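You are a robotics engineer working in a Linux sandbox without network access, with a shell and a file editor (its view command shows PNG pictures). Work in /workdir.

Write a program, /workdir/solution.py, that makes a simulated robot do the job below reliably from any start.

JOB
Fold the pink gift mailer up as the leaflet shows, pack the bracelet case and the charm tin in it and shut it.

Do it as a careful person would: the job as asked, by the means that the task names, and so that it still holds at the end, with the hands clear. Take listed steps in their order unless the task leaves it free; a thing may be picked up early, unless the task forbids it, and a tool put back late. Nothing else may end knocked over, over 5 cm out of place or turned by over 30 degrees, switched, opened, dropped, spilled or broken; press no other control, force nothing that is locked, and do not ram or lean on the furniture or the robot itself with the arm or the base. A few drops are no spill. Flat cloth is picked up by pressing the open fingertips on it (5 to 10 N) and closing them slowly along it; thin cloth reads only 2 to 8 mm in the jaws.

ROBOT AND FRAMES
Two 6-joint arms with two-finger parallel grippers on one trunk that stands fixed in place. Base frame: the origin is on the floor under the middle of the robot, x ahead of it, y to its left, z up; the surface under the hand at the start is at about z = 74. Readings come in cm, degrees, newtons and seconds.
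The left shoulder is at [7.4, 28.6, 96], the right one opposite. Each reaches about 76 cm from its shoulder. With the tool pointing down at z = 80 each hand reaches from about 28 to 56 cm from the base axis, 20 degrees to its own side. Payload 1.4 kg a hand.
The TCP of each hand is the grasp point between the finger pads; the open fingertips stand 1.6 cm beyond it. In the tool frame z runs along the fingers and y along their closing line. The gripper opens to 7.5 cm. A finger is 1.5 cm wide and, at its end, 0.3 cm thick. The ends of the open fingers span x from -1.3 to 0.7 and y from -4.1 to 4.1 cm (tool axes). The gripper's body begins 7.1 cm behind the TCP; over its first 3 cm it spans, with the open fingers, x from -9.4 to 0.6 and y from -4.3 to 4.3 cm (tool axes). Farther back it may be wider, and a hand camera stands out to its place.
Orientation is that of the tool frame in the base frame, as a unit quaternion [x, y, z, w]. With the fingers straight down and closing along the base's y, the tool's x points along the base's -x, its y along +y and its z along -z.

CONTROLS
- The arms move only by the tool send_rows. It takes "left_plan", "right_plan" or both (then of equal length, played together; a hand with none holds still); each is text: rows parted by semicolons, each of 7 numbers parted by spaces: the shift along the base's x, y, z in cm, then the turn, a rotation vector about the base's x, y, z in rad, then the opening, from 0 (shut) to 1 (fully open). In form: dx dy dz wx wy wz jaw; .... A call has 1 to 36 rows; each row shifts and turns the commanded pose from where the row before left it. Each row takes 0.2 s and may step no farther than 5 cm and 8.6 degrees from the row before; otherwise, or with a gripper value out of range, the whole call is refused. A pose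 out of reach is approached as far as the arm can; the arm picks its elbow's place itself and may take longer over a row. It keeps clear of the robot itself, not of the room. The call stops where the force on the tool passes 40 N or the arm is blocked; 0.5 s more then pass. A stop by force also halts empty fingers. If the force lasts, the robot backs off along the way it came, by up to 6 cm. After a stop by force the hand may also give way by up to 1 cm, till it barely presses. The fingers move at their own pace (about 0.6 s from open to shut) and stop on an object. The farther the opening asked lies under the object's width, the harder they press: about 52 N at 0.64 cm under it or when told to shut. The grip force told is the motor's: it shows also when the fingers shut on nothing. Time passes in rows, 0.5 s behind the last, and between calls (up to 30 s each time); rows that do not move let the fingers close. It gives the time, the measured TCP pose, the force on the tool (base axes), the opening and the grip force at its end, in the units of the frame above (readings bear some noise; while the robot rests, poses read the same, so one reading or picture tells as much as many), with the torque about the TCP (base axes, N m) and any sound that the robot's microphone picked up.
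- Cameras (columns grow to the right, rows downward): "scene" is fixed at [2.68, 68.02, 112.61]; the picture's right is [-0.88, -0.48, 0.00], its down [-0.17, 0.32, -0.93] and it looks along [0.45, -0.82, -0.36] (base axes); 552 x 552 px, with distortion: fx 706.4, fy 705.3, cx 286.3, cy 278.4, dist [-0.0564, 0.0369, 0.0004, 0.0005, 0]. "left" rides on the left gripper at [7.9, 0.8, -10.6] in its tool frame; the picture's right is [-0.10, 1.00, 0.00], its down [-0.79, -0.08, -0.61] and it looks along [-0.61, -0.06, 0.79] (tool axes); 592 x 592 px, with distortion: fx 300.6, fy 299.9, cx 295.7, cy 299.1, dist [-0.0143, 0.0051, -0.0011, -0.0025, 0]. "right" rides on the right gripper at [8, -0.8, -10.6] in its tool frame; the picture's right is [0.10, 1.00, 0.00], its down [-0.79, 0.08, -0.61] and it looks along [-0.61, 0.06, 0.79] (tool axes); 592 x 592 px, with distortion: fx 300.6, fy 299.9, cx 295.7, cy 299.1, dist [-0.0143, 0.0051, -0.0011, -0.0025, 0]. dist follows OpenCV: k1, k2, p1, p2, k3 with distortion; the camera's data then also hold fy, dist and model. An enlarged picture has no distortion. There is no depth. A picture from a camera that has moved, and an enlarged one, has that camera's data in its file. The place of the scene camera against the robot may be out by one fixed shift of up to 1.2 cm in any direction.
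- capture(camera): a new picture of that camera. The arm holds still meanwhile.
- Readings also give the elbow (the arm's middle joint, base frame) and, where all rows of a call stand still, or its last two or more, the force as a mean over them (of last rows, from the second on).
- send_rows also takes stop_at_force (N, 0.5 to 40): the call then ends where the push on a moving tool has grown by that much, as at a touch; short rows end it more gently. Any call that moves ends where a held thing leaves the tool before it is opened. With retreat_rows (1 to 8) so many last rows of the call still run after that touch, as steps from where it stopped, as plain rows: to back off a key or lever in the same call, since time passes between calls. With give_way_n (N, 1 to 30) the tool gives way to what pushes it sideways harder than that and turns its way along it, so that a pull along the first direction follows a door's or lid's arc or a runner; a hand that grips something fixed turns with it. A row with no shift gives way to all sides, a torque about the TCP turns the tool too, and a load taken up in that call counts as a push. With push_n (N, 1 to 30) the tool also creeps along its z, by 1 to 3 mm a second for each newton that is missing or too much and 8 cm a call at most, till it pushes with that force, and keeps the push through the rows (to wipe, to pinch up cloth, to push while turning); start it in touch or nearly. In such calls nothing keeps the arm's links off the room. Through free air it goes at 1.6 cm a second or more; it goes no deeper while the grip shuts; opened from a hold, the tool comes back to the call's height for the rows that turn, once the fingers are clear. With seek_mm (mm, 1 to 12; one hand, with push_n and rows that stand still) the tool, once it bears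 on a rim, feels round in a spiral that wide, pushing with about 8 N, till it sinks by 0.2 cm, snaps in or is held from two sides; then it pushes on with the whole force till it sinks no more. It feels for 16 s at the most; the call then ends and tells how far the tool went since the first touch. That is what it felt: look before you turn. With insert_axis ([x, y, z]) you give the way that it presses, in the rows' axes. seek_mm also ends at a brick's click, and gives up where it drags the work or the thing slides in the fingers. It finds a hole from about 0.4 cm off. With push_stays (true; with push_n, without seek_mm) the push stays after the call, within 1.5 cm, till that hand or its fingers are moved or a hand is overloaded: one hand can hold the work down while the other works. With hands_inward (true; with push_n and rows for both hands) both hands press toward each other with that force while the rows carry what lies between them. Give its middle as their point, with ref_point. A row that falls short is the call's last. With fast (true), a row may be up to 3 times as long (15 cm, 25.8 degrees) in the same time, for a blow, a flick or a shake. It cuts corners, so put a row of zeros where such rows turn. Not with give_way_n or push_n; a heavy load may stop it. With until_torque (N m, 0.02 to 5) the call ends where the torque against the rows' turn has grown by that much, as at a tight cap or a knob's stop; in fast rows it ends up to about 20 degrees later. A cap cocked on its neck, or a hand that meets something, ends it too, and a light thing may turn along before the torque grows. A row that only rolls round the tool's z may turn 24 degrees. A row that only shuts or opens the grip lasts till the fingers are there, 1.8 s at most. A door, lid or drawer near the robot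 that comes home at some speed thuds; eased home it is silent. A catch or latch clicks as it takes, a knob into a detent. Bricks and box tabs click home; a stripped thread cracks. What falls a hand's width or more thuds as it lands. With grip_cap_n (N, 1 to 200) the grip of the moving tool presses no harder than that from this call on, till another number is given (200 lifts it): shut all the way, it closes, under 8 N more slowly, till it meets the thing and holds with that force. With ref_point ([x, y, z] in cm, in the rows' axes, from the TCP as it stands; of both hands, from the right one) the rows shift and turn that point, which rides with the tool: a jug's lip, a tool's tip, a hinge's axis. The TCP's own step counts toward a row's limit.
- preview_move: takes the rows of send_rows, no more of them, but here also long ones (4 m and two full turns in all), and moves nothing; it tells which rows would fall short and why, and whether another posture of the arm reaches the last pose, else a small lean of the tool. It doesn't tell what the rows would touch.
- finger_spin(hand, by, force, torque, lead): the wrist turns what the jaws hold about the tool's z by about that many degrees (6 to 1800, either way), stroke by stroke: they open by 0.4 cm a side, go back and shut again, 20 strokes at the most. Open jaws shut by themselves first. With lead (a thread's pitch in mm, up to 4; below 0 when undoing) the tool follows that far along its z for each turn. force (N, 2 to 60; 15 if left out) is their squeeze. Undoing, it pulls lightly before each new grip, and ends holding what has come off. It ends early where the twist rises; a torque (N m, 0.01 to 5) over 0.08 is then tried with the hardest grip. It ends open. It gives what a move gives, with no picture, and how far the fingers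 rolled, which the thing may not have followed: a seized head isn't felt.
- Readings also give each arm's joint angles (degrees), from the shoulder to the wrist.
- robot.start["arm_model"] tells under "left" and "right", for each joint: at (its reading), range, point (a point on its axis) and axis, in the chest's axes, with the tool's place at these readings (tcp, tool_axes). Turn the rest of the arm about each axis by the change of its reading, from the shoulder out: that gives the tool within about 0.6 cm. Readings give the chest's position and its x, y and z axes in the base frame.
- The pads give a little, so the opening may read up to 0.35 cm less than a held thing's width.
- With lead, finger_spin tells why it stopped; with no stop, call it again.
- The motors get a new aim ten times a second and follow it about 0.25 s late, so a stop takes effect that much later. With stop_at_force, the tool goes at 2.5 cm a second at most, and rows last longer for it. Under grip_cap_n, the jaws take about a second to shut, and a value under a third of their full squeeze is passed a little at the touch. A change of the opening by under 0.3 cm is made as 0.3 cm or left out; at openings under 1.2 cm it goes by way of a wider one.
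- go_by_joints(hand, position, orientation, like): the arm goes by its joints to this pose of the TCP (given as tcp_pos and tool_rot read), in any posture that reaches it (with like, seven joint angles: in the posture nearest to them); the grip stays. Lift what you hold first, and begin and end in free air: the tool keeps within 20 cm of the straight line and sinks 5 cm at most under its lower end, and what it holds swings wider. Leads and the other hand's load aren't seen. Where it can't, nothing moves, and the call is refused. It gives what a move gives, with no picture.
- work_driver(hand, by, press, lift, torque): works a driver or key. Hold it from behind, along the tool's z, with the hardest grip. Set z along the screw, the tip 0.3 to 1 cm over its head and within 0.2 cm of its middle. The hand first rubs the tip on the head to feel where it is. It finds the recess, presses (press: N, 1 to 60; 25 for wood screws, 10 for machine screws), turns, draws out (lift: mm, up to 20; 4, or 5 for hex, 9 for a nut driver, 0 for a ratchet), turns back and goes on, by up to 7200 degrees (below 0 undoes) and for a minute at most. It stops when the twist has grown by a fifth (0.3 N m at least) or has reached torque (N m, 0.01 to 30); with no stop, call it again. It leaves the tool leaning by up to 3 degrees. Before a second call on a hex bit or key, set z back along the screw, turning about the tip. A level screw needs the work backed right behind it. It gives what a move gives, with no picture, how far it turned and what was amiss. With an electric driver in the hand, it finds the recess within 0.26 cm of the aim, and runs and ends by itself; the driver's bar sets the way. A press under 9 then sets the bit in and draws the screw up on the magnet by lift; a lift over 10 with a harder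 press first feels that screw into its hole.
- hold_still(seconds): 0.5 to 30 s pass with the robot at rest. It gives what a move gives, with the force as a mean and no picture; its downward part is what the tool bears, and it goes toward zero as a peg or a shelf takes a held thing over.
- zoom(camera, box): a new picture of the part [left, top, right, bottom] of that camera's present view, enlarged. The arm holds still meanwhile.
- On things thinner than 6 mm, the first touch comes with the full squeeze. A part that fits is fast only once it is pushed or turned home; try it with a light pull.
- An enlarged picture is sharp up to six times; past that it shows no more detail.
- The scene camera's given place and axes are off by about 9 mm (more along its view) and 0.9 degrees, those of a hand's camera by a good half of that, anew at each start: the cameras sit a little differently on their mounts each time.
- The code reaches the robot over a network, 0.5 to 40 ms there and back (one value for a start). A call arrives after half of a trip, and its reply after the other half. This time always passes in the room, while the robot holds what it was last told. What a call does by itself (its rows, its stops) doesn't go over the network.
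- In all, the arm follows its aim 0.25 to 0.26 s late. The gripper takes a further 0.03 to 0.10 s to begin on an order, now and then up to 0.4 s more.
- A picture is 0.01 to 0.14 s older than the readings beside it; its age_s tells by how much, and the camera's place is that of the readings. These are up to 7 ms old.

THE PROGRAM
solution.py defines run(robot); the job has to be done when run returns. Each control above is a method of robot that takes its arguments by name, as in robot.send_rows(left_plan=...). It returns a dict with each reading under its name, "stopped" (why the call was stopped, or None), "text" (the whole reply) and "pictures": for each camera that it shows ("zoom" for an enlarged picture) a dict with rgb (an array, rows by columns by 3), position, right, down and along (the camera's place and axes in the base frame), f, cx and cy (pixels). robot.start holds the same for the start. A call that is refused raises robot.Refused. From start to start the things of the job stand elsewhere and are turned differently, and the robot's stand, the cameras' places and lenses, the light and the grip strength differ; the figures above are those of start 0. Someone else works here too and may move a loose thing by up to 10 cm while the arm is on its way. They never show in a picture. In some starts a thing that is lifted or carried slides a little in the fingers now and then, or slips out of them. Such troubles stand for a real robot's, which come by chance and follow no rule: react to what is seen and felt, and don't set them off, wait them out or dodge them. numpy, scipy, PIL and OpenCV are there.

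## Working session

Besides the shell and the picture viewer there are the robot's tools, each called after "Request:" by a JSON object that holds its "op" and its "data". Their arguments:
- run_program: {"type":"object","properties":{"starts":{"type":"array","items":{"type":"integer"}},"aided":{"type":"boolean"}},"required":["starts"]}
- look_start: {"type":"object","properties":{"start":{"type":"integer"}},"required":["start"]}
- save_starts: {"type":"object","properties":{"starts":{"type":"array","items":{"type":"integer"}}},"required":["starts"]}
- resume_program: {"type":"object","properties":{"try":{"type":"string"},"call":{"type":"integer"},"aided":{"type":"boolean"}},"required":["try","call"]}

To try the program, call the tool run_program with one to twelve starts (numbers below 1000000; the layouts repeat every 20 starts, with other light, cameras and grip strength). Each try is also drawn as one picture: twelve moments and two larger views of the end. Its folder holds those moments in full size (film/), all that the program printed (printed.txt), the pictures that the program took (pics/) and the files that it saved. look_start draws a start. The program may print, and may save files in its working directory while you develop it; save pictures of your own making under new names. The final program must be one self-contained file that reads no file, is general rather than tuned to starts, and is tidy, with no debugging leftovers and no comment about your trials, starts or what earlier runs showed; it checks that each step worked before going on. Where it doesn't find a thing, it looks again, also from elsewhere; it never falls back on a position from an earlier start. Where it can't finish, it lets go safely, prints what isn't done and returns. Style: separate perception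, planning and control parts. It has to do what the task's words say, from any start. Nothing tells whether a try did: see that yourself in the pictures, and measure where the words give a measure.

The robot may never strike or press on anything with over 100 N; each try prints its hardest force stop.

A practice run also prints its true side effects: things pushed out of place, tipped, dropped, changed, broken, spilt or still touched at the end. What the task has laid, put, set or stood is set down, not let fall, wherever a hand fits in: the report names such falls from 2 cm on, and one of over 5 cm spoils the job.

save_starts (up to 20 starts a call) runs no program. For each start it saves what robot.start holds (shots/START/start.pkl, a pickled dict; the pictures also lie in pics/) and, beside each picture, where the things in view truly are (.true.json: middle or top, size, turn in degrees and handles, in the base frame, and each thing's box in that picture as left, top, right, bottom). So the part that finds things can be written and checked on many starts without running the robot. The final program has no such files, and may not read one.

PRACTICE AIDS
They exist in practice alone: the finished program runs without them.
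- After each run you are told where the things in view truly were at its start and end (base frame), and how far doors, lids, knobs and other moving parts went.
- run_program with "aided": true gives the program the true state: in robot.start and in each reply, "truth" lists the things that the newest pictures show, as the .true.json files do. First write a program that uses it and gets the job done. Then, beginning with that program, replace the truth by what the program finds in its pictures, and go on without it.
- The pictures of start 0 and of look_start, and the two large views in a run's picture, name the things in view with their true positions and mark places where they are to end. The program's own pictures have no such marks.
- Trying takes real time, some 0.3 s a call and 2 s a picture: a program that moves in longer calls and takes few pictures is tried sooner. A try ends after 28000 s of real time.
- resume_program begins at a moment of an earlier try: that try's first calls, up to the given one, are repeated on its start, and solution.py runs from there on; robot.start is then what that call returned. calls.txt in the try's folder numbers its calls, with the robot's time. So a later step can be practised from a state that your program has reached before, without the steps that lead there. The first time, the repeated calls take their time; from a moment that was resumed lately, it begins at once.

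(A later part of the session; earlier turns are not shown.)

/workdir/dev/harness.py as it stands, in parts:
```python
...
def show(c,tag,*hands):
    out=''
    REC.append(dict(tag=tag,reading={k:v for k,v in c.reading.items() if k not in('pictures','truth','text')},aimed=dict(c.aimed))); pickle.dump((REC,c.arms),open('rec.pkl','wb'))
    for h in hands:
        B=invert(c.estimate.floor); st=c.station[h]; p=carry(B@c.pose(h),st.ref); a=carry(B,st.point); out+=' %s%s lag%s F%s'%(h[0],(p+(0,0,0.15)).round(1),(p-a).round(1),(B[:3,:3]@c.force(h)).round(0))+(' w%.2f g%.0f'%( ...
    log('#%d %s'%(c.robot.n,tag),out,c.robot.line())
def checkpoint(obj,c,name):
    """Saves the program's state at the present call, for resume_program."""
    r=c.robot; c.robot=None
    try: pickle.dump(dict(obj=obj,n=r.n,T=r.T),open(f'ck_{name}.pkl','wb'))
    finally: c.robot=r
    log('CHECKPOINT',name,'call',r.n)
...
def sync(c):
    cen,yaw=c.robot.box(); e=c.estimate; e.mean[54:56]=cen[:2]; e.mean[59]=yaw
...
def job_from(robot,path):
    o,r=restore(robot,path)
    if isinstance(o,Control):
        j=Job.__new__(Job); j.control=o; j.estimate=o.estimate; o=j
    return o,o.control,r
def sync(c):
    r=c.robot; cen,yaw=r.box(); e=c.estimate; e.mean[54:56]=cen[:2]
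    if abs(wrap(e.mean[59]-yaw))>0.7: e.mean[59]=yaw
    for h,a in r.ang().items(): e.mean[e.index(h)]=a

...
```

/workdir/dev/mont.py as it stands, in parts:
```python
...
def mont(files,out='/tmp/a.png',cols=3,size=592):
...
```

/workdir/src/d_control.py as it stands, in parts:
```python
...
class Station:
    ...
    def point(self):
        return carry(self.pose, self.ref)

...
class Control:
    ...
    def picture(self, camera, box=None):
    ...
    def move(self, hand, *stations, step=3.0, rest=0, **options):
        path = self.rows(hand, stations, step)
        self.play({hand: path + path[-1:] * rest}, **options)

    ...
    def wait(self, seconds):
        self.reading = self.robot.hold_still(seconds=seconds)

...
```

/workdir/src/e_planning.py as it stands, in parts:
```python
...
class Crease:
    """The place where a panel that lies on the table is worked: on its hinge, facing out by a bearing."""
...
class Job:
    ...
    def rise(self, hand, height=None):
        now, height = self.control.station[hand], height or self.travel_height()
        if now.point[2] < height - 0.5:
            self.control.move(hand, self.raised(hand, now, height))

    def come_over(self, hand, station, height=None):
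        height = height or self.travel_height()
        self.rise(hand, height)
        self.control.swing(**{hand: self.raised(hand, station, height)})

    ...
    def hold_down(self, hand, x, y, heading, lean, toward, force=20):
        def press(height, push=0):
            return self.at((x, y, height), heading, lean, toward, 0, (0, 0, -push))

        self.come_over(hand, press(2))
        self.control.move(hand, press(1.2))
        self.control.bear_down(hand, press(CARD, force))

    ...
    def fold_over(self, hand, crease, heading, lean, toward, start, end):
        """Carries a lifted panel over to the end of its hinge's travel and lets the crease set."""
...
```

```bash
cd /workdir && cat src/c_perception.py && cat dev/mock.py dev/clear.py dev/last.sh dev/reach.py dev/mont.py dev/layouts.py
```

```text
# =============================================================================
# Perception
# =============================================================================

class Picture:
    """A camera picture with its lens and the pose that the readings give it."""

    def __init__(self, data, camera, joints=None, tool=None):
        self.rgb = data["rgb"]
        self.camera, self.joints, self.tool = camera, joints, tool
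        self.focal = vec(data["f"], data.get("fy", data["f"]))
        self.centre = vec(data["cx"], data["cy"])
        self.dist = np.array(data.get("dist", np.zeros(5)), float)
        self.pose = frame(square_up(np.array([data["right"], data["down"], data["along"]]).T),
                          data["position"])
        self.size = vec(self.rgb.shape[1], self.rgb.shape[0])

    def project(self, pose, points):
        local = carry(invert(pose), points)
        flat = local[..., :2] / np.maximum(local[..., 2:], 0.5)
        x, y = np.clip(flat[..., 0], -2, 2), np.clip(flat[..., 1], -2, 2)
        k1, k2, p1, p2, k3 = self.dist
        r = x * x + y * y
        gain = 1 + r * (k1 + r * (k2 + r * k3))
        bent = np.stack([x * gain + 2 * p1 * x * y + p2 * (r + 2 * x * x),
                         y * gain + p1 * (r + 2 * y * y) + 2 * p2 * x * y], -1)
        return np.where(local[..., 2:] > 0.5, bent * self.focal + self.centre, -1e4)

    def rays(self, pose, pixels):
        lens = np.array([[self.focal[0], 0, self.centre[0]], [0, self.focal[1], self.centre[1]], [0, 0, 1]])
        flat = cv2.undistortPoints(np.array(pixels, float).reshape(-1, 1, 2), lens, self.dist)[:, 0]
        return np.c_[flat, np.ones(len(flat))] @ pose[:3, :3].T

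    def on_plane(self, pose, pixels, height):
        rays = self.rays(pose, pixels)
        return pose[:3, 3] + rays * ((height - pose[2, 3]) / np.minimum(rays[:, 2:], -1e-3))

    def inside(self, pixels, border=0):
        return ((pixels >= border) & (pixels <= self.size - 1 - border)).all(-1)


def sample(image, pixels):
    return map_coordinates(image, [pixels[..., 1], pixels[..., 0]], order=1, mode="nearest")


def pinkness(rgb):
    rgb = rgb.astype(np.float32)
    return rgb[..., 0] + rgb[..., 2] - 2 * rgb[..., 1]


FINGER_MARK = vec(0.6, 0.1, 1.37)


def find_fingertip(picture, near):
    """The pixel of the dark fingertip that reaches up to about this pixel."""
    scale = picture.focal[0] / 300
    corner = np.maximum(near - scale * vec(36, 32), 0).astype(int)
    end = (near + scale * vec(36, 48)).astype(int)
    grey = picture.rgb[corner[1]:end[1], corner[0]:end[0]].max(2).astype(np.float32)
    grey = cv2.GaussianBlur(grey, (0, 0), 0.4 * scale)
    dark, light = np.percentile(grey[-int(10 * scale):], 15), np.percentile(grey[:int(14 * scale)], 30)
    count, labels, stats, _ = cv2.connectedComponentsWithStats((grey < (dark + light) / 2).astype(np.uint8))
    rooted = [i for i in range(1, count) if stats[i, 1] + stats[i, 3] == len(grey) and stats[i, 1] > 0]
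    if not rooted or light - dark < 35:
        return None
    rows, columns = np.nonzero(labels == max(rooted, key=lambda i: stats[i, 4]))
    top = rows < rows.min() + 5 * scale
    if np.ptp(columns[top]) > 14 * scale:
        return None
    return corner + vec(columns[top].mean(), rows[top].mean())


def edge_samples(spacing=0.4):
    """Points along the cut edges of each panel, with their outward normals."""
    names, points, normals = [], [], []
    for name, panel in PANELS.items():
        others = [p.outline for n, p in PANELS.items() if n != name]
        for ring in [panel.outline] + panel.holes:
            for a, b in zip(ring, np.roll(ring, -1, 0)):
                length = np.linalg.norm(b - a)
                along = (b - a) / length
                normal = vec(along[1], -along[0])
                for s in np.arange(0.3, length - 0.25, spacing):
                    point = a + along * s
                    beyond = tuple(float(v) for v in point + 0.06 * normal)
                    if all(cv2.pointPolygonTest(o, beyond, False) < 0 for o in others):
                        names.append(name)
                        points.append(vec(*point, 0))
                        normals.append(vec(*normal, 0))
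    return np.array(names), np.array(points), np.array(normals)


EDGE_PANEL, EDGE_POINT, EDGE_NORMAL = edge_samples()
FINGER_HULL = np.array([(0.75, -0.1, 1.7), (-0.5, -0.1, 1.7), (0.75, 0.4, 1.7), (-0.5, 0.4, 1.7),
                        (0.8, 3.4, -7.1), (0.8, -0.1, -7.1), (-9.4, 3.4, -7.1), (-9.4, -0.1, -7.1)])


class Estimate:
    """Gaussian belief over the arms' errors, the mailer's pose and its hinge angles."""

    ARM_SPREAD = np.r_[[0.5, 0.7, 1.0, 2.5, 2.5, 2.5],      # joint offsets
                       [0.0, 0.04, 0.06, 0.35, 0.35, 0.3],   # sag per N m
                       [0.9, 0.9, 0.5, 0.6, 0.6, 0.5],       # place of the shoulder
                       [0.45, 0.45, 0.45, 0.4, 0.4, 0.4]]    # place of the camera
    ARM_MEAN = np.r_[np.zeros(6), [0.0, 0.04, 0.03, 0.6, 0.8, 0.3], np.zeros(12)]
    ARM = {"left": slice(0, 24), "right": slice(24, 48)}
    SCENE, POSE, ANGLES, JITTER = slice(48, 54), slice(54, 60), slice(60, 74), slice(74, 80)

    def __init__(self, arms):
        self.arms = arms
        self.mean = np.r_[self.ARM_MEAN, self.ARM_MEAN, np.zeros(6),
                          [0, 0, TABLE + CARD / 2, 0, 0, 0], np.zeros(14 + 6)]
        spread = np.r_[self.ARM_SPREAD, self.ARM_SPREAD, [1.0, 1.0, 1.0, 0.8, 0.8, 0.8],
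                       [5, 5, 0.001, 0.01, 0.01, 10], np.full(14, 0.1), np.ones(6)]
        self.cov = np.diag(spread ** 2 + 1e-8)

    # ---- what the belief says

    @property
    def floor(self):
        x, y, z, roll, pitch, yaw = self.mean[self.POSE]
        return frame(turn(vec(roll, pitch, 0), 1.0) @ turn(EZ, yaw), (x, y, z))

    @property
    def angles(self):
        return dict(zip(HINGES, self.mean[self.ANGLES]))

    def frames(self):
        return panel_frames(self.floor, self.angles)

    def index(self, hinge):
        return self.ANGLES.start + HINGES.index(hinge)

    def spread(self, hinge):
        return np.sqrt(self.cov[self.index(hinge), self.index(hinge)])

    def sag(self, hand):
        """How far each link bends beyond its motor, degrees per N m."""
        return np.maximum(self.mean[self.ARM[hand]][6:12], 0)

    def arm_errors(self, hand, joints, errors=None):
        """The joints' offsets and the shoulder's displacement at these joint angles."""
        errors = self.mean[self.ARM[hand]] if errors is None else errors
        arm = self.arms[hand]
        return (errors[:6] + errors[6:12] * arm.gravity(joints),
                small_frame(errors[12:15], errors[15:18], arm.points[0]))

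    def correction(self, hand, joints, errors=None):
        """Takes a pose that rides on the hand from where it is read to where it is."""
        offsets, shoulder = self.arm_errors(hand, joints, errors)
        arm = self.arms[hand]
        return shoulder @ arm.chain(joints + offsets)[0] @ invert(arm.chain(joints)[0])

    def camera(self, picture, state=None):
        state = self.mean if state is None else state
        if picture.camera == "scene":
            return picture.pose @ small_frame(state[self.SCENE][:3], state[self.SCENE][3:])
        errors, jitter = state[self.ARM[picture.camera]], state[self.JITTER]
        return (self.correction(picture.camera, picture.joints, errors) @ picture.tool
                @ small_frame(jitter[:3], jitter[3:], vec(-4.3, 0, -12))
                @ self.mounted(picture, errors))

    @staticmethod
    def mounted(picture, errors):
        """The camera's pose in its tool's frame."""
        return invert(picture.tool) @ picture.pose @ small_frame(errors[18:21], errors[21:24])

    # ---- changing it

    def reset(self, index, value, spread):
        self.mean[index] = value
        self.cov[index, :] = self.cov[:, index] = 0
        self.cov[index, index] = spread ** 2

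    def expect(self, hinge, angle, spread):
        self.reset(self.index(hinge), angle, spread)

    def loosen(self, shift, yaw):
        """The mailer may have slid by about this much."""
        for offset, spread in ((0, shift), (1, shift), (5, yaw)):
            self.cov[self.POSE.start + offset, self.POSE.start + offset] += spread ** 2

    def see_fingertips(self, picture, opening):
        """Ties the camera's mount to the fingertips that it shows."""
        part = self.ARM[picture.camera]
        marks = np.array([FINGER_MARK * (1, s, 1) + (0, s * opening / 2, 0) for s in (1, -1)])
        found = [find_fingertip(picture, p) for p in picture.project(self.mounted(picture, self.mean[part]), marks)]
        if any(f is None for f in found):
            return False

        def pixels(state):
            return picture.project(self.mounted(picture, state[part]), marks).ravel()

        state = self.mean.copy()
        for _ in range(4):
            slope = np.array([(pixels(state + 1e-3 * e) - pixels(state)) / 1e-3 for e in np.eye(len(state))]).T
            miss = np.ravel(found) - pixels(state) + slope @ (state - self.mean)
            variance = slope @ self.cov @ slope.T + np.eye(4) * (0.4 * picture.focal[0] / 300) ** 2
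            gain = self.cov @ slope.T @ np.linalg.inv(variance)
            state = self.mean + gain @ miss
        if miss @ np.linalg.solve(variance, miss) > 25:
            return False
        self.mean, self.cov = state, self.cov - gain @ slope @ self.cov
        return True

    def camera_slopes(self, picture):
        """How the camera shifts and turns (base axes, cm and rad) with each number of the state."""
        base = self.camera(picture)
        slopes = np.zeros((6, len(self.mean)))
        parts = [self.SCENE] if picture.camera == "scene" else [self.ARM[picture.camera], self.JITTER]
        for i in np.r_[tuple(parts)]:
            state = self.mean.copy()
            state[i] += 1e-3
            moved = self.camera(picture, state)
            slopes[:, i] = np.r_[moved[:3, 3] - base[:3, 3], turn_vector(moved[:3, :3] @ base[:3, :3].T)] / 1e-3
        return slopes

    def edge_slopes(self, picture, camera, camera_slopes, frames, names, points, normals):
        """How far each edge point moves along its picture normal with each number of the state."""
        pixels = picture.project(camera, points)
        pull = np.stack([((picture.project(camera, points + 1e-3 * e) - pixels) * normals).sum(1) / 1e-3
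                         for e in np.eye(3)], 1)
        slopes = -np.c_[pull, np.cross(points - camera[:3, 3], pull)] @ camera_slopes
        slopes[:, self.POSE] = np.c_[pull, np.radians(np.cross(points - frames["floor"][:3, 3], pull))]
        for hinge in HINGES:
            rides = np.isin(names, [n for n in HINGES if hinge in hinge_chain(n)])
            pivot, axis = carry(frames[hinge], PANELS[hinge].pivot), frames[hinge][:3, :3] @ PANELS[hinge].axis
            slopes[rides, self.index(hinge)] = np.radians(np.cross(points[rides] - pivot, pull[rides]) @ axis)
        return slopes

    def see_flat(self, picture, opening):
        for i, spread in zip(np.r_[self.JITTER], [0.04] * 3 + [0.15] * 3):
            self.reset(i, 0.0, spread)
        prior, information = self.mean.copy(), np.linalg.inv(self.cov)
        image = cv2.GaussianBlur(pinkness(picture.rgb), (0, 0), 0.7)
        mask = np.zeros(image.shape, np.uint8)
        mount = self.mounted(picture, self.mean[self.ARM[picture.camera]])
        for s in (1, -1):
            hull = picture.project(mount, FINGER_HULL * (1, s, 1) + (0, s * opening / 2, 0))
            cv2.fillConvexPoly(mask, cv2.convexHull(hull.astype(np.int32)), 1)
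        mask[420:] = 1
        mask = cv2.dilate(mask, np.ones((9, 9))).astype(np.float32)
        camera_slopes = self.camera_slopes(picture)
        cov = self.cov
        outer = np.array([n != "floor" and not (8.5 < abs(p[0]) < 9.1 and abs(p[1]) < 13.4)
                          for n, p in zip(EDGE_PANEL, EDGE_POINT)])
        for reach in (40, 40, 30, 20, 12, 8, 5, 4, 3, 3):
            camera, frames = self.camera(picture), self.frames()
            points = carry(frames["floor"], EDGE_POINT + EZ * CARD / 2)
            out = EDGE_NORMAL @ frames["floor"][:3, :3].T
            pixels = picture.project(camera, points)
            along = unit(picture.project(camera, points + 0.05 * np.cross(EZ, out)) - pixels)
            normals = along[:, ::-1] * (1, -1)
            normals *= np.sign(((picture.project(camera, points + 0.05 * out) - pixels) * normals).sum(1))[:, None]
            steps = np.arange(-reach - 1, reach + 1.1, 0.5)
            profile = sample(image, pixels[:, None] + steps[None, :, None] * normals[:, None])
            drop = profile[:, :-2] - profile[:, 2:]
            best = np.clip(drop.argmax(1), 1, drop.shape[1] - 2)
            a, b, c = (drop[np.arange(len(best)), best + k] for k in (-1, 0, 1))
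            offset = steps[best + 1] + 0.5 * np.clip(0.5 * (a - c) / (a - 2 * b + c - 1e-6), -1, 1)
            good = (picture.inside(pixels, 4) & (b > 12) & (np.abs(offset) < reach) & (sample(mask, pixels) < 0.5)
                    & (sample(mask, pixels + offset[:, None] * normals) < 0.5) & (outer | (reach < 4)))
            slopes = self.edge_slopes(picture, camera, camera_slopes, frames, EDGE_PANEL, points, normals)
            start, scale = self.mean.copy(), max(reach / 4, 0.6)
            for _ in range(4):
                miss = offset - slopes @ (self.mean - start)
                weight = 0.2 * good / (scale ** 2 + miss ** 2)
                cov = np.linalg.inv(information + slopes.T @ (slopes * weight[:, None]))
                self.mean = self.mean + cov @ (slopes.T @ (weight * miss) - information @ (self.mean - prior))
        self.cov = cov
        return int((good & (np.abs(miss) < 1.2)).sum()), int(good.sum())

"""Dry run of solution.py on a purely kinematic robot (blank pictures): catches crashes and reach faults."""
import sys,os,pickle,json,runpy
sys.path.insert(0,'/workdir/dev')
from harness import *
from clear import *
CONTROL=[None]
_play=Control.play
def play(self,*a,**k): CONTROL[0]=self; return _play(self,*a,**k)
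Control.play=play
class Mock:
    class Refused(Exception): pass
    def __init__(s,i,ck=None):
        s.start=pickle.load(open(f'/workdir/shots/{i}/start.pkl','rb')); T={}
        for c in ['scene','left','right']:
            for t in json.load(open(f'/workdir/shots/{i}/pics/000_{c}.true.json'))['things']: T[t['name']]=t
        s.start['truth']=list(T.values()); s.cur={k:v for k,v in s.start.items() if k!='pictures'}
        s.arms={h:Arm(s.start['arm_model'][h],np.array(s.start['chest position'])) for h in HANDS}
        s.mount={h:invert(s.pose(h))@Picture(s.start['pictures'][h],h).pose for h in HANDS}
        if ck:
            s.start['truth']=[]
            o=pickle.load(open(ck,'rb'))['obj']; c=getattr(o,'control',o); s.cur={k:v for k,v in c.reading.items() if k not in('pictures','truth')}
        s.cur['text']=''; s.cur['stopped']=None; s.P={h:s.pose(h) for h in HANDS}
    def pose(s,h): return frame(Rotation.from_quat(s.cur[h+'_tool_rot']).as_matrix(),s.cur[h+'_tcp_pos'])
    def send_rows(s,left_plan=None,right_plan=None,**kw):
        s.cur=dict(s.cur); s.k=getattr(s,'k',0)+1
        R={h:np.array([[float(v) for v in r.split()] for r in pl.split(';')]) for h,pl in (('left',left_plan),('right',right_plan)) if pl}
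        q={h:np.array(s.cur[h+'_joint angles'])[JOINTS] for h in HANDS}; n=len(next(iter(R.values()))); assert n<=36; G=[]
        for k in range(n):
            for h in R:
                r=R[h][k]; assert np.linalg.norm(r[:3])<=5 and np.degrees(np.linalg.norm(r[3:6]))<=8.6 and 0<=r[6]<=1,r
                s.P[h]=frame(cv2.Rodrigues(r[3:6])[0]@s.P[h][:3,:3],s.P[h][:3,3]+r[:3]); q[h],_=s.arms[h].solve(s.P[h],q[h],0)
            C={h:s.arms[h].chain(q[h]) for h in HANDS}
            G.append((hand_gap(C['left'],C['right']),min(body_gap(C[h]) for h in R),min(np.vstack(hull(C[h][0],0)[1:])[:,2].min() for h in R)-TABLE))
        G=np.min(G,0)
        if (G<(2.0,2.0,0.7)).any():
            fr=[f for f in traceback.extract_stack() if 'planning' in f.filename or 'solution' in f.filename]
            print('CLOSE call',s.k,list(R),'hands %.1f body %.1f table %.1f'%tuple(G),' > '.join('%s:%d'%(f.name,f.lineno) for f in fr))
        for h in R:
            s.cur[h+'_tcp_pos']=s.P[h][:3,3].tolist(); s.cur[h+'_tool_rot']=Rotation.from_matrix(s.P[h][:3,:3]).as_quat().tolist()
            s.cur[h+'_joint angles']=np.insert(q[h],2,0).tolist(); s.cur[h+'_grip_width']=R[h][-1,6]*7.5
            s.cur.pop(h+'_mean force',None); st=CONTROL[0].station[h]; s.cur[h+'_force']=list(-st.push+(0,0,10*(not st.push.any() and any(f.name=='bear_down' for f in traceback.extract_stack()))))
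            if any(f.name=='lift_edge' for f in traceback.extract_stack()): s.cur[h+'_grip_width']=max(6.5,s.cur[h+'_grip_width'])
        s.cur['t']+=0.2*n+0.5
        return s.cur
    def hold_still(s,seconds): return s.cur
    def capture(s,camera):
        p=dict(s.start['pictures'][camera]); p['rgb']=p['rgb']*0+100
        if camera!='scene':
            T=s.P[camera]@s.mount[camera]; p.update(position=T[:3,3],right=T[:3,0],down=T[:3,1],along=T[:3,2])
        return dict(text='',stopped=None,pictures={camera:p,'zoom':p})
    def zoom(s,camera,box): return s.capture(camera)
if __name__=='__main__':
    sys.argv[2:]=[os.path.abspath(a) for a in sys.argv[2:]]; os.makedirs('/tmp/mock',exist_ok=True); os.chdir('/tmp/mock')
    runpy.run_path('/workdir/solution.py')['run'](Mock(int(sys.argv[1]),sys.argv[2] if len(sys.argv)>2 else None)); print('mock ok')
from harness import *
X=[-5.69,-8.76,2.9,3.48,3.92,0.07,5.48,4.84,4.05]
def seg(a,b,n=14): return a+(b-a)*np.linspace(0,1,n)[:,None]
def balls(T,P,x=X):
    a=carry(T,(x[0],0,x[1])); b=carry(T,(x[2],0,x[3]))
    return np.vstack([np.c_[seg(a,b),np.linspace(x[4],x[5],14)],np.c_[seg(P[2],P[3]),np.full(14,x[6])],np.c_[seg(P[3],P[4],5),np.full(5,x[7])],np.c_[seg(P[4],P[5],4),np.full(4,x[8])]])
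def hand_gap(a,b):
    A,C=balls(*a[:2]),balls(*b[:2]); return (np.linalg.norm(A[:,None,:3]-C[None,:,:3],axis=2)-A[:,3:]-C[None,:,3]).min()
def body_gap(a):
    T,P=a[:2]; pts=np.array([T[:3,3],P[5],P[4],P[3]]); return (pts[:,0]-vec(17.8,20.5,20.5,20.5)).min()
def hull(T,jaw):
    """corner points of fingers, body and camera"""
    p=[FINGER_HULL*(1,s,1)+(0,s*jaw/2,0) for s in (1,-1)]
    p=[np.c_[q[:,0],np.clip(q[:,1],-4.3,4.3),np.minimum(q[:,2],1.6)] for q in p]
    body=[(x,y,z) for x in (-9.4,0.6) for y in (-4.3,4.3) for z in (-7.1,-10.1)]
    cam=[(x,y,z) for x in (6,11) for y in (-3,3) for z in (-9,-13)]
    return carry(T,np.vstack(p)),carry(T,body),carry(T,cam)
if __name__=='__main__':
    out,arms=pickle.load(open('/workdir/runs/010_start14/probe.pkl','rb')); g=[]
    for kind,k,p,why,lp,lq,j in out:
        if k is None or 'body' not in why or k<1: continue
        q,m=arms['right'].solve(p,arms['right'].rest)
        if m<0.1: g.append(body_gap(arms['right'].chain(q)))
    print(np.percentile(g,[0,5,25,50,75,95,100]))
#!/bin/bash
cd /workdir; d=$(ls -d runs/* | sort -t/ -k2 -n | tail -1); echo $d; tail -${1:-60} $d/log.txt; tail -8 $d/printed.txt | cut -c1-300
import sys; sys.path.insert(0,'/workdir/dev')
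from harness import *
st=pickle.load(open('/workdir/shots/14/start.pkl','rb'))
A={h:Arm(st['arm_model'][h],np.array(st['chest position'])) for h in HANDS}
def ik(h,P):
    best=None
    for s6 in (0,-60,60):
        q,m=A[h].solve(P,A[h].rest+[0,0,0,0,0,s6])
        if best is None or m<best[1]: best=q,m
        if m<0.1: break
    return best
if __name__=='__main__':
    print(A['left'].limits.T, A['left'].rest); print(A['left'].points); print(A['left'].axes)
    for z in (74.3,80,84,87,92):
      for ln,tw in ((0,0),(15,90),(15,180),(25,120)):
        out=[]
        for y in (-15,-10,-5,0,5,10,15,20):
            xs=[x for x in range(20,66) if ik('left',tool((x,y,z),-60,ln,tw))[1]<0.2]
            out.append('%d-%d'%(xs[0],xs[-1]) if xs else '-')
        print(z,ln,tw,out)
    print(ik('left',tool((45.5,7,87),-90)), ik('left',tool((45.5,7,74.3),-90)))
import sys,cv2,numpy as np,glob,os
def mont(files,out='/tmp/a.png',cols=3,size=592):
    ims=[]
    for f in files:
        im=cv2.imread(f); im=cv2.resize(im,(size,int(size*im.shape[0]/im.shape[1])),interpolation=cv2.INTER_AREA if im.shape[1]>size else cv2.INTER_CUBIC)
        cv2.putText(im,os.path.basename(f)[:-4],(5,18),0,0.55,(0,255,255),2); ims.append(im)
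    H=max(i.shape[0] for i in ims)
    ims=[np.vstack([i,np.zeros((H-i.shape[0],size,3),np.uint8)]) for i in ims]
    while len(ims)%cols: ims.append(np.zeros_like(ims[0]))
    cv2.imwrite(out,np.vstack([np.hstack(ims[i:i+cols]) for i in range(0,len(ims),cols)]))
if __name__=='__main__':
    a=sys.argv[1:]; cols=int(a[0]); size=int(a[1]); mont(a[2:],cols=cols,size=size)
import json,glob,numpy as np,cv2,sys
sys.path.insert(0,'/workdir/dev')
from harness import *
def things(i):
    out=[]
    for c in ['scene','left','right']:
        for t in json.load(open(f'/workdir/shots/{i}/pics/000_{c}.true.json'))['things']:
            if 'size' in t and 'centre' in t and not any(o['name']==t['name'] and o['centre']==t['centre'] for o in out): out.append(t)
    return out
if __name__=='__main__':
  ims=[]
  for i in range(20):
    im=np.full((300,360,3),255,np.uint8); P=lambda p:np.c_[180-np.array(p)[:,1]*2.6,290-np.array(p)[:,0]*3.2*2.6/3.2*1.0].astype(np.int32)
    s=''
    for t in things(i):
        R=turn(EZ,t['yaw'])[:2,:2]; c=np.array(t['centre'][:2]); a,b=np.array(t['size'][:2])/2
        if t['name']=='pink gift mailer':
            for p in PANELS.values(): cv2.polylines(im,[P(p.outline@(-R).T+c)],True,(200,0,200),1)
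        else: cv2.polylines(im,[P(np.array([[a,b],[a,-b],[-a,-b],[-a,b]])@R.T+c)],True,(0,0,0),1)
        if 'leaf' in t['name'] or t['name'] not in('pink gift mailer','bracelet case','charm tin'): s+=' %s%s y%.0f'%(t['name'][:12],t['centre'][:2],t['yaw'])
    for p in PANELS.values(): cv2.polylines(im,[P(p.outline+(38,4))],True,(180,220,180),1)
    cv2.line(im,*map(tuple,P([[12.5,-60],[12.5,60]]).tolist()),(255,0,0),1); cv2.putText(im,str(i),(5,20),0,0.6,(0,0,0),2); ims.append(im[50:]if 0 else im); print(i,s)
  cv2.imwrite('/tmp/a.png',np.vstack([np.hstack(ims[k:k+5]) for k in range(0,20,5)]))
```

```bash
cd /workdir && cat runs/041_start14/log.txt | cut -c1-220 && python3 dev/layouts.py
```

```text
#200 start  box 39.6 3.7 74.2 y-1 t0 | F=90 R=92 I=87 fS=90 fFE=90? fBE=83 nS=90 nFE=90 nBE=74
#209 down[ 1.  1. -1.]  r[  6.3 -22.    0.2] lag[-0.3 -0.  -0.8] F[-0.  2. 20.] w7.45 g0 | 
#210 shut[ 1. -1. -1.]  r[  6.8 -22.   -0. ] lag[ 0.2 -0.  -1. ] F[ 0.  1. 19.] w5.90 g11 | 
#211 roll[ 2. -1. -3.]  r[  6.8 -21.9  -0. ] lag[ 0.2  0.1 -0.9] F[ 3.  0. 20.] w5.85 g9 | fW=13
#212 roll[ 1. -1. -1.]  r[  6.6 -21.9  -0.1] lag[ 0.1  0.1 -0.9] F[ 3.  1. 17.] w5.65 g7 | fW=25
#213 roll[ 2. -1. -0.]  r[  6.1 -21.9  -0.4] lag[-0.5  0.1 -1.2] F[ 3.  1. 13.] w3.95 g0 | fW=11
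#214 roll[ 2. -1. -1.]  r[  5.9 -22.   -0.7] lag[-0.7  0.  -1.3] F[ 5. -1. 11.] w3.92 g0 | 
#215 lifted[ 1. -1. -1.]  r[  6.  -22.   -0.7] lag[-0.6  0.  -1.2] F[ 6. -0. 10.] w3.92 g0 | 
#217 lift  | 
#227 down[ 1. -0. -0.]  r[  6.3 -22.4   0.4] lag[-0.2 -0.4 -0.7] F[-6. -1. 20.] w7.45 g0 | 
#228 shut[ 1. -0. -1.]  r[  7.5 -22.2   0.1] lag[ 0.9 -0.2 -1.1] F[-1. -0. 18.] w5.10 g3 | 
#229 roll[ 1. -1. -1.]  r[  7.6 -22.1   0. ] lag[ 1.  -0.1 -1. ] F[ 6. -1. 15.] w4.75 g10 box 39.2 3.6 74.2 y0 t0 | fW=23
#230 roll[ 1. -0. -2.]  r[  7.1 -22.1  -0.1] lag[ 0.5 -0.1 -0.9] F[ 5. -2. 12.] w4.47 g14 box 38.5 3.6 74.2 y1 t0 | fW=34
#231 roll[ 0.  0. -1.]  r[  6.4 -22.1  -0.3] lag[-0.2 -0.1 -1. ] F[ 4.  0. 14.] w4.45 g12 box 37.9 3.7 74.2 y1 t0 | fW=45
#232 roll[ 1. -0. -1.]  r[  6.1 -22.1  -0.5] lag[-0.5 -0.1 -1. ] F[ 7. -1. 14.] w4.42 g11 box 37.7 3.7 74.2 y1 t0 | fW=56
#233 lifted[ 1. -1. -0.]  r[  6.1 -22.1  -0.5] lag[-0.5 -0.1 -1. ] F[ 5. -1. 15.] w4.42 g11 | 
#235 lift  | fW=27
#244 down[ 1. -1. -0.]  r[ -7.2 -22.4   0. ] lag[-0.6 -0.4 -0.5] F[ 3. -2. 21.] w7.45 g0 | 
#245 shut[ 0.  0. -0.]  r[ -7.2 -22.5   0. ] lag[-0.6 -0.5 -0.5] F[-0.  1. 21.] w6.15 g8 box 37.5 3.7 74.2 y1 t0 | 
#246 roll[-0. -1. -0.]  r[ -7.1 -22.5   0.1] lag[-0.5 -0.5 -0.4] F[-4.  0. 19.] w6.08 g13 | nW=13
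#247 roll[ 1. -0. -1.]  r[ -7.  -22.5   0.1] lag[-0.4 -0.5 -0.4] F[-3.  0. 21.] w5.97 g7 | nW=24
#248 roll[ 0. -0.  1.]  r[ -6.2 -22.3  -0.4] lag[ 0.3 -0.3 -0.8] F[ 0. -1. 15.] w3.90 g0 box 37.4 3.7 74.2 y0 t0 | nW=6
#249 roll[ 0. -0. -1.]  r[ -6.3 -22.3  -0.6] lag[ 0.3 -0.3 -0.9] F[-2. -0. 18.] w3.88 g0 | 
#250 lifted[ 0. -0. -0.]  r[ -6.3 -22.3  -0.6] lag[ 0.3 -0.3 -0.9] F[-3. -1. 18.] w3.88 g0 | 
#252 lift  | 
#261 down[ 1. -1. -0.]  r[ -8.1 -22.    0.1] lag[-1.5 -0.  -0.8] F[-4.  1. 24.] w7.45 g0 | 
#262 shut[-0. -0. -0.]  r[ -7.6 -22.    0.1] lag[-1.  -0.  -0.8] F[-3.  1. 18.] w5.05 g4 box 37.2 3.7 74.2 y0 t0 | 
#263 roll[-1.  0. -0.]  r[ -8.  -22.1   0.1] lag[-1.4 -0.1 -0.7] F[-6.  1. 17.] w4.92 g10 | nW=20
#264 roll[ 1. -1.  0.]  r[ -7.9 -22.1   0.1] lag[-1.3 -0.1 -0.6] F[-7. -1. 13.] w4.53 g12 box 37.5 3.7 74.2 y0 t0 | nW=26
#265 roll[ 0.  0. -0.]  r[ -7.7 -22.1  -0. ] lag[-1.1 -0.1 -0.6] F[-8. -1. 15.] w4.53 g12 | nW=37
#266 roll[ 0. -0. -1.]  r[ -7.4 -22.1  -0.2] lag[-0.8 -0.1 -0.6] F[-8. -2. 16.] w4.53 g12 box 38.0 3.6 74.2 y-1 t0 | nW=49
#267 lifted[-0.  0. -0.]  r[ -7.4 -22.1  -0.2] lag[-0.8 -0.1 -0.6] F[-9. -1. 16.] w4.50 g11 | 
#269 lift  | nW=22
#279 down[-0. -1. -1.]  r[ -0.1 -26.4   0.1] lag[-0.1 -0.4 -0.6] F[-3.  5. 22.] w7.42 g0 | 
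#280 shut[ 0. -0. -0.]  r[ -0.1 -26.8   0. ] lag[-0.1 -0.8 -0.6] F[-0.  0. 20.] w5.85 g13 box 38.0 3.2 74.1 y-1 t0 | 
#281 roll[ 0. -0.  0.]  r[ -0.2 -26.8  -0. ] lag[-0.2 -0.8 -0.6] F[-3. -4. 21.] w5.78 g9 | Fl=12
#282 roll[-1. -0.  0.]  r[ -0.2 -26.7   0. ] lag[-0.2 -0.7 -0.6] F[-2. -4. 20.] w5.58 g8 | Fl=24
#283 roll[ 0. -1. -0.]  r[ -0.2 -26.6  -0.3] lag[-0.2 -0.6 -0.9] F[-3. -2. 12.] w3.85 g0 box 38.0 3.5 74.2 y-1 t0 | Fl=11
#284 roll[-0.  0. -0.]  r[ -0.1 -26.6  -0.5] lag[-0.1 -0.6 -0.8] F[-3. -5. 15.] w3.80 g0 | 
#285 lifted[-0.  0. -0.]  r[ -0.1 -26.6  -0.5] lag[-0.1 -0.6 -0.8] F[-3. -6. 15.] w3.80 g0 | 
#287 lift  | 
#295 down[ 0.  1. -0.]  r[ -0.2 -26.7   0.3] lag[-0.2 -0.7 -0.7] F[-2.  5. 22.] w7.42 g0 | 
#296 shut[ 0. -0. -0.]  r[ -0.2 -27.2   0.1] lag[-0.2 -1.2 -0.9] F[-0.  0. 18.] w5.45 g4 box 38.0 3.1 74.2 y-1 t0 | 
#297 roll[1. 0. 0.]  r[ -0.2 -27.4   0.1] lag[-0.2 -1.4 -0.8] F[-1. -4. 12.] w4.90 g7 | Fl=23
#298 roll[ 1. -0. -1.]  r[ -0.2 -27.4  -0. ] lag[-0.2 -1.5 -0.7] F[-4. -6. 15.] w4.50 g13 | Fl=34
#299 roll[-0.  0. -0.]  r[ -0.2 -27.3  -0.1] lag[-0.2 -1.3 -0.6] F[-4. -8. 15.] w4.47 g12 box 37.7 3.2 74.2 y0 t0 | Fl=43
#300 roll[0. 0. 0.]  r[ -0.2 -27.1  -0.2] lag[-0.2 -1.1 -0.6] F[-2. -9. 16.] w4.45 g11 box 37.5 3.3 74.2 y0 t0 | Fl=54
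#301 lifted[-0.  0.  0.]  r[ -0.2 -27.1  -0.2] lag[-0.2 -1.1 -0.6] F[-3. -8. 16.] w4.45 g11 | 
#303 lift  | Fl=27
CHECKPOINT lifted call 303
#313 hold  l[ -0.3 -15.3   0.2] lag[-0.3  0.7 -1.1] F[ 1. -0. 17.] box 37.4 3.7 74.1 y0 t0 | 
#314 held  | 
#317 edge[ 1.  1. 18.]  r[ 11.3 -22.4   2.5] lag[-0.2 -0.4 -0.5] F[ 9.  0. -4.] | fW=58
#319 over[-1.  3. 16.]  r[  6.2 -21.9   2.3] lag[1.7 0.1 0.5] F[ 5. -9. 16.] | fW=128
#321 far  | fW=74
#325 edge[-0.  1. 16.]  r[-11.5 -22.2   2.8] lag[-0.1 -0.2 -0.2] F[-4.  2. -4.] | nW=55
#327 over[ 1.  4. 16.]  r[ -6.1 -21.4   2.1] lag[-1.6  0.6  0.4] F[-12. -11.  21.] | nW=142
#329 near  | nW=84
#333 edge[-0.  1. 18.]  r[ -0.3 -30.8   2.7] lag[-0.3  0.  -0.2] F[ 5. -3. -5.] | Fl=48
#335 over[ 0.  1. 17.]  r[ -0.3 -26.7   3.4] lag[-0.3 -0.3 -0.5] F[ 4. -4. -1.] | Fl=109
#337 flap  | Fl=63
#340 end  | 
CHECKPOINT wings call 340
0 
1 
2 
3 
4 
5 
6 
7  mailer leafl[67.3, -10.3] y-90
8 
9 
10 
11  mailer leafl[59.0, -23.9] y-96
12 
13 
14 
15 
16 
17 
18 
19 
```

```bash
cd /workdir && ls runs/041_start14 runs/041_start14/pics | head -60; python3 dev/mont.py 3 552 runs/041_start14/pics/*_scene.png 2>/dev/null; python3 - <<'E'
import glob,sys
sys.path.insert(0,'/workdir/dev')
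from mont import mont
f=sorted(glob.glob('/workdir/runs/041_start14/pics/*_scene.png'))
print(len(f))
mont(f[-3:],cols=3,size=552)
E
```

```text
runs/041_start14:
calls.txt
ck_lifted.pkl
ck_wings.pkl
film
film.png
log.txt
pics
printed.txt
rec.pkl
solution.py
track.pkl

runs/041_start14/pics:
246_scene.json
246_scene.png
247_scene.json
247_scene.png
265_scene.json
265_scene.png
284_scene.json
284_scene.png
302_scene.json
302_scene.png
320_scene.json
320_scene.png
339_scene.json
339_scene.png
355_scene.json
355_scene.png
366_scene.json
366_scene.png
373_scene.json
373_scene.png
381_scene.json
381_scene.png
389_scene.json
389_scene.png
392_scene.json
392_scene.png
13
```

View /tmp/a.png

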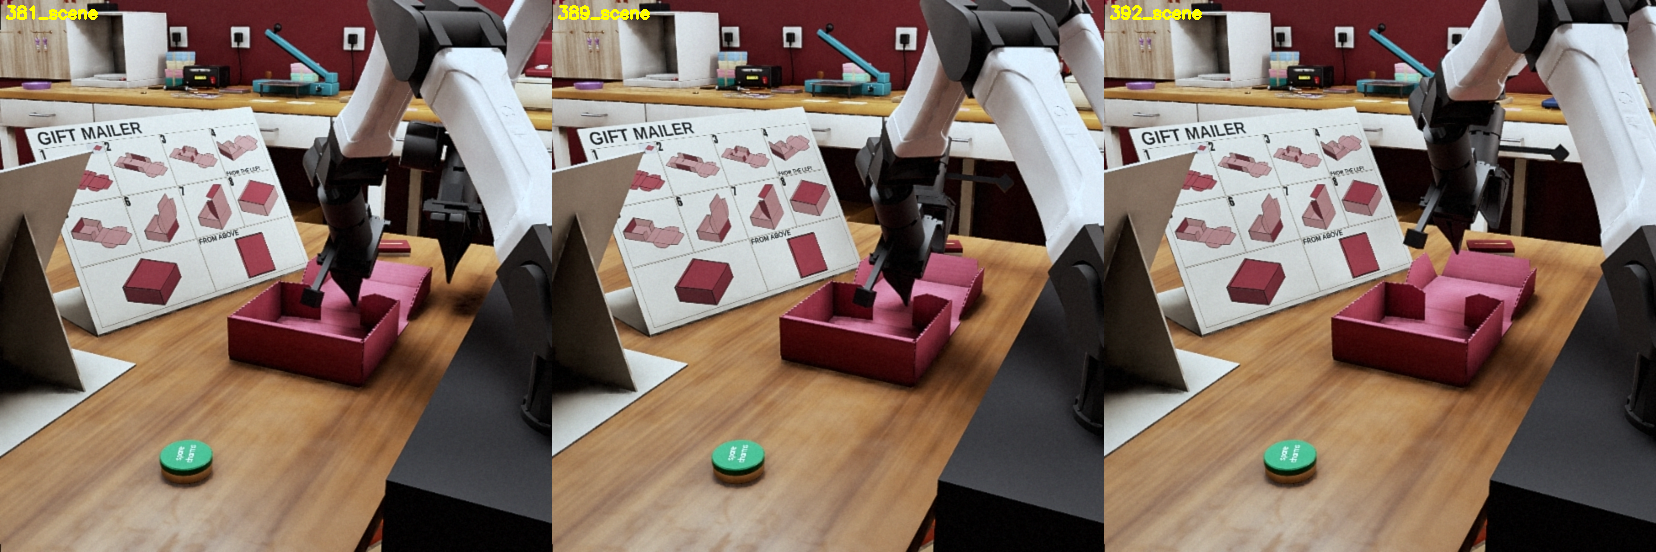

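```bash
cd /workdir && python3 - <<'E'
import sys; sys.path.insert(0,'/workdir/dev')
from harness import *
d=pickle.load(open('runs/041_start14/ck_wings.pkl','rb'))
for k in ('far wing','flap','back','lid','far side','far back ear','pink gift mailer','bracelet case','charm tin'):
    print(d['T'].get(k))
E
tail -5 runs/041_start14/calls.txt | cut -c1-200
```

```text
{'name': 'pink gift mailer left lid wing', 'centre': [46.2, -17.1, 76.2], 'handles': [[46.7, -18.4, 78.1]], 'moves': 'turns', 'axis': [0.0, -1.0, 0.0], 'pivot': [45.6, -16.7, 74.1], 'now': 74.0, 'shut_open': [90.0, 0.0]}
{'name': 'pink gift mailer lid flap', 'centre': [37.4, -24.9, 76.3], 'handles': [[37.4, -25.7, 77.8]], 'moves': 'turns', 'axis': [-1.0, 0.0, 0.0], 'pivot': [37.4, -23.9, 74.1], 'now': 63.2, 'shut_open': [90.0, 0.0]}
{'name': 'pink gift mailer back wall', 'centre': [37.4, -6.7, 74.2], 'moves': 'turns', 'axis': [-1.0, 0.0, 0.0], 'pivot': [37.4, -3.9, 74.2], 'now': -0.0, 'shut_open': [90.0, 0.0]}
{'name': 'pink gift mailer lid', 'centre': [37.4, -16.7, 74.1], 'moves': 'turns', 'axis': [-1.0, 0.0, 0.0], 'pivot': [37.4, -9.6, 74.1], 'now': 0.0, 'shut_open': [90.0, 0.0]}
{'name': 'pink gift mailer left side', 'centre': [46.1, 3.8, 77.0], 'moves': 'turns', 'axis': [0.0, -1.0, 0.0], 'pivot': [46.0, 3.8, 74.2], 'now': 89.4, 'shut_open': [90.0, 0.0]}
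{'name': 'pink gift mailer left back ear', 'centre': [43.2, -3.9, 77.0], 'handles': [[40.9, -4.2, 75.9]], 'moves': 'turns', 'axis': [-0.01, 0.0, -1.0], 'pivot': [46.1, -3.5, 77.1], 'now': 82.5, 'shut_open': [90.0, 0.0]}
{'name': 'pink gift mailer', 'centre': [37.4, 3.8, 74.2], 'size': [17.3, 15.3, 0.3], 'yaw': -180.0, 'tilt': 0, 'foot_top_z': [74.0, 74.3]}
{'name': 'bracelet case', 'centre': [41.8, -40.7, 74.9], 'size': [8.4, 5.4, 1.8], 'yaw': 24.0, 'tilt': 0, 'foot_top_z': [74.0, 75.8]}
{'name': 'charm tin', 'centre': [38.3, 33.7, 74.8], 'size': [5.0, 5.0, 1.7], 'yaw': -66.0, 'tilt': 0, 'foot_top_z': [74.0, 75.7]}
336 596.0 s send_rows
337 596.0 s capture
338 596.9 s send_rows
339 598.1 s send_rows
340 598.1 s capture
```

```bash
cd /workdir && cat > solution.py <<'E'
import sys,re; sys.path.insert(0,'/workdir/dev')
from harness import *
def run(robot):
    j,c,r=job_from(robot,'/workdir/runs/041_start14/ck_lifted.pkl')
    def look(t): c.picture('scene'); sync(c); show(c,t)
    look('start')
    far,near,flap=Crease(WING_X,-22,0,4.9),Crease(-WING_X,-22,180,4.9),Crease(0,FLAP_Y,-90,4.78)
    j.come_over('right',j.at((15,-22,3),90,32,-90))
    j.hold_down('left',0,-15,-90,36,90,18); look('held')
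    def tools(crease,lean):
        width=crease.width
        def finger(out, up, push=(0, 0)):
            return j.at(crease.point(out, up), 90, lean, -90, 0, push[0] * crease.out + push[1] * EZ)
        def on_edge(angle):
            return finger(width * cos(angle) + 0.45, max(width * sin(angle) - 1.0, 0.5), (angle / 20 - 5, 2))
        def on_face(angle, force=0,radius=4.0):
            return finger(radius * cos(angle) + 0.3 * sin(angle), 0.15 + radius * sin(angle) - 0.3 * cos(angle),(-force * sin(angle), force * cos(angle)))
        return finger,on_edge,on_face
    for cr,lean,tests in ((far,32,((8,5),(8,30),(16,5),(24,30))),(near,22,((8,5),(16,5),(16,30),(24,30)))):
        finger,on_edge,on_face=tools(cr,lean); w=cr.width; h='right'
        j.come_over(h, finger(w + 1.5, 3)); c.move(h, finger(w + 1.5, 2), grip_cap_n=200)
        c.move(h, finger(w + 1.2, 0.6), finger(w * cos(15) + 0.5, 0.6),*[on_edge(a) for a in np.arange(15, 60, 10)], step=0.6)
        c.move(h,*[on_face(a,3) for a in (70,80,90,100)],step=1.5)
        for force,hold in tests:
            c.move(h,on_face(110,4),on_face(120,5),on_face(132,6),on_face(143,force*0.6),on_face(148,force),step=1.0,rest=1); show(c,'press %d'%force,h)
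            c.wait(hold); show(c,'hold %d'%hold,h)
            c.move(h,*[on_face(a) for a in (135,120,100,85,70,60)],step=1.5); c.wait(2); look('rest')
            c.move(h,*[on_face(a,2) for a in (80,100)],step=1.5)
        c.move(h,on_face(80),on_face(60),finger(3.5,4.0),step=1.5)
    j.fold_over('right',flap,0,25,-90,15,115); look('flap')
    j.rise('right'); j.rise('left'); look('end')
    checkpoint(j,c,'wings')
E
python3 dev/mock.py 14 runs/041_start14/ck_lifted.pkl
```

```text
CLOSE call 25 ['right'] hands 2.6 body -0.1 table 12.1 run:21 > come_over:71
CLOSE call 26 ['right'] hands 9.8 body -0.2 table 6.9 run:21
CLOSE call 27 ['right'] hands 6.8 body -0.1 table 5.4 run:22
mock ok
```

Request:
{"op": "resume_program", "data": {"try": "041_start14", "call": 303, "aided": true}}

```text
start 14: the program crashed; ended at 646 s after 43 calls; force stops 0; side effects: gift mailer lid is still touched; picture: runs/042_start14/film.png
truly, at the start (base frame, cm): pink gift mailer middle [38.2, 3.9, 74.1], turned 177.0 degrees; bracelet case middle [41.8, -40.7, 74.9], turned 24.0 degrees; pink gift mailer inside top [38.2, 3.7, 74.3], turned 177.0 degrees; charm tin middle [38.3, 33.7, 74.8], turned -66.0 degrees; pink gift mailer wall top middle [38.8, 17.6, 74.1], turned to -0.0 degrees (shut 90.0, open 0.0); pink gift mailer front wall middle [38.7, 14.4, 74.1], turned to -0.0 degrees (shut 90.0, open 0.0); pink gift mailer inner wall middle [38.9, 20.7, 74.1], turned to -0.0 degrees (shut 90.0, open 0.0); pink gift mailer right front ear middle [27.2, 14.6, 74.1], turned to -0.0 degrees (shut 90.0, open 0.0); pink gift mailer left front ear middle [50.1, 13.6, 74.1], turned to -0.0 degrees (shut 90.0, open 0.0); pink gift mailer right lid wing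 middle [26.8, -16.5, 74.1], turned to 0.0 degrees (shut 90.0, open 0.0); pink gift mailer right side middle [26.7, 4.4, 74.1], turned to -0.0 degrees (shut 90.0, open 0.0); pink gift mailer lid middle [37.2, -16.6, 74.1], turned to 0.0 degrees (shut 90.0, open 0.0); pink gift mailer right back ear middle [26.2, -5.9, 74.1], turned to 0.0 degrees (shut 90.0, open 0.0); pink gift mailer back wall middle [37.7, -6.7, 74.1], turned to -0.0 degrees (shut 90.0, open 0.0); pink gift mailer lid flap middle [36.8, -26.2, 74.1], turned to 0.0 degrees (shut 90.0, open 0.0); pink gift mailer left side middle [49.7, 3.3, 74.1], turned to -0.0 degrees (shut 90.0, open 0.0)
truly, at the end (base frame, cm): pink gift mailer middle [37.3, 3.7, 74.2], turned -180.0 degrees; bracelet case middle [41.8, -40.7, 74.9], turned 24.0 degrees; pink gift mailer inside top [37.3, 3.6, 74.3], turned -180.0 degrees; charm tin middle [38.3, 33.7, 74.8], turned -66.0 degrees; pink gift mailer back wall middle [37.3, -6.8, 74.1], turned to -0.1 degrees (shut 90.0, open 0.0); pink gift mailer lid middle [37.4, -16.8, 74.1], turned to 0.1 degrees (shut 90.0, open 0.0); pink gift mailer left back ear middle [43.1, -4.0, 77.0], turned to 82.4 degrees (shut 90.0, open 0.0); pink gift mailer right back ear middle [31.5, -4.4, 77.0], turned to 73.6 degrees (shut 90.0, open 0.0); pink gift mailer left lid wing middle [46.2, -17.1, 76.2], turned to 74.0 degrees (shut 90.0, open 0.0); pink gift mailer right lid wing middle [27.1, -17.1, 75.0], turned to 21.9 degrees (shut 90.0, open 0.0); pink gift mailer lid flap middle [37.4, -26.1, 75.2], turned to 27.0 degrees (shut 90.0, open 0.0); pink gift mailer left side middle [46.0, 3.8, 77.0], turned to 89.4 degrees (shut 90.0, open 0.0); pink gift mailer right side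 middle [28.6, 3.7, 77.0], turned to 89.4 degrees (shut 90.0, open 0.0); pink gift mailer inner wall middle [37.3, 10.7, 77.0], turned to 87.7 degrees (shut 90.0, open 0.0); pink gift mailer wall top middle [37.3, 11.1, 79.8], turned to 91.6 degrees (shut 90.0, open 0.0); pink gift mailer front wall middle [37.3, 11.4, 77.0], turned to 89.5 degrees (shut 90.0, open 0.0)
truly, parts that move: pink gift mailer wall top turns from 90 (shut) to 0 (open) degrees: -0 at the start, -0 to 92.1 on the way, 91.6 at the end; pink gift mailer front wall turns from 90 (shut) to 0 (open) degrees: -0 at the start, -0 to 89.5 on the way, 89.5 at the end; pink gift mailer inner wall turns from 90 (shut) to 0 (open) degrees: -0 at the start, -0 to 87.7 on the way, 87.7 at the end; pink gift mailer right front ear turns from 90 (shut) to 0 (open) degrees: -0 at the start, -0 to 89.6 on the way, 89.6 at the end; pink gift mailer left front ear turns from 90 (shut) to 0 (open) degrees: -0 at the start, -0 to -0 on the way, -0 at the end; pink gift mailer right lid wing turns from 90 (shut) to 0 (open) degrees: 0 at the start, 0 to 48.7 on the way, 21.9 at the end; pink gift mailer right side turns from 90 (shut) to 0 (open) degrees: -0 at the start, -0 to 89.6 on the way, 89.4 at the end; pink gift mailer lid turns from 90 (shut) to 0 (open) degrees: 0 at the start, 0 to 0.1 on the way, 0.1 at the end
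Traceback (most recent call last):
  File "solution.py", line 21, in run
    j.come_over(h, finger(w + 1.5, 3)); c.move(h, finger(w + 1.5, 2), grip_cap_n=200)
    ~~~~~~~~~~~^^^^^^^^^^^^^^^^^^^^^^^
  File "/workdir/src/e_planning.py", line 71, in come_over
    self.control.swing(**{hand: self.raised(hand, station, height)})
    ~~~~~~~~~~~~~~~~~~^^^^^^^^^^^^^^^^^^^^^^^^^^^^^^^^^^^^^^^^^^^^^^
  File "/workdir/src/d_control.py", line 181, in swing
    self.play(paths)
    ~~~~~~~~~^^^^^^^
  File "/workdir/dev/harness.py", line 85, in _spy_play
    _play(self,paths,**kw)
    ~~~~~^^^^^^^^^^^^^^^^^
  File "/workdir/src/d_control.py", line 161, in play
    raise Trouble(f"a move was cut short: {fault}")
harness.Trouble: a move was cut short: stopped in row 13 (left hand): the arm was blocked (hand on something outside); the commanded pose is now the measured one
```

```bash
cd /workdir && dev/last.sh | cut -c1-200
```

```text
runs/042_start14
#304 start  box 37.5 3.4 74.1 y0 t0 | F=90 R=92 I=87 Fl=27 fS=90 fFE=90? fBE=82 fW=27 nS=90 nFE=90 nBE=74 nW=22
#315 held  box 37.3 3.8 74.1 y0 t0 | 
#320 press 8  r[  3.6 -22.6   1.7] lag[-1.4 -0.6 -0.9] F[ 3. -1.  2.] | fW=165
#321 hold 5  r[  2.5 -22.8   1.6] lag[-2.4 -0.8 -0.9] F[ 2. -1.  1.] | fW=94
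#324 rest  | fW=52
#326 press 8  r[  2.2 -22.9   1.5] lag[-2.7 -0.9 -1. ] F[-0. -1. -1.] | fW=75
#327 hold 30  r[  2.3 -22.9   1.6] lag[-2.7 -0.9 -1. ] F[ 1. -1. -1.] | 
#330 rest  | fW=52
#332 press 16  r[  0.6 -23.3   1.2] lag[-4.4 -1.3 -1.4] F[ 5. -4.  7.] | fW=75
#333 hold 5  r[  0.5 -23.3   1.1] lag[-4.5 -1.3 -1.4] F[ 3. -3.  6.] | 
#336 rest  | fW=52
#338 press 24  r[ -2.3 -24.1   0.7] lag[-7.2 -2.1 -1.8] F[ 0. -2.  1.] | fW=75
#339 hold 30  r[ -2.4 -24.2   0.7] lag[-7.4 -2.2 -1.9] F[-1. -0.  1.] | 
#342 rest  | fW=52
  STOP 346 stopped in row 13 (left hand): the arm was blocked (hand on something outside); the comman [-1.2, 1.9, 6.0] [-3.9, -1.0, 0.7]
    self.play(paths)
    ~~~~~~~~~^^^^^^^
  File "/workdir/dev/harness.py", line 85, in _spy_play
    _play(self,paths,**kw)
    ~~~~~^^^^^^^^^^^^^^^^^
  File "/workdir/src/d_control.py", line 161, in play
    raise Trouble(f"a move was cut short: {fault}")
harness.Trouble: a move was cut short: stopped in row 13 (left hand): the arm was blocked (hand on something outside); the commanded pose is now the measured one
```

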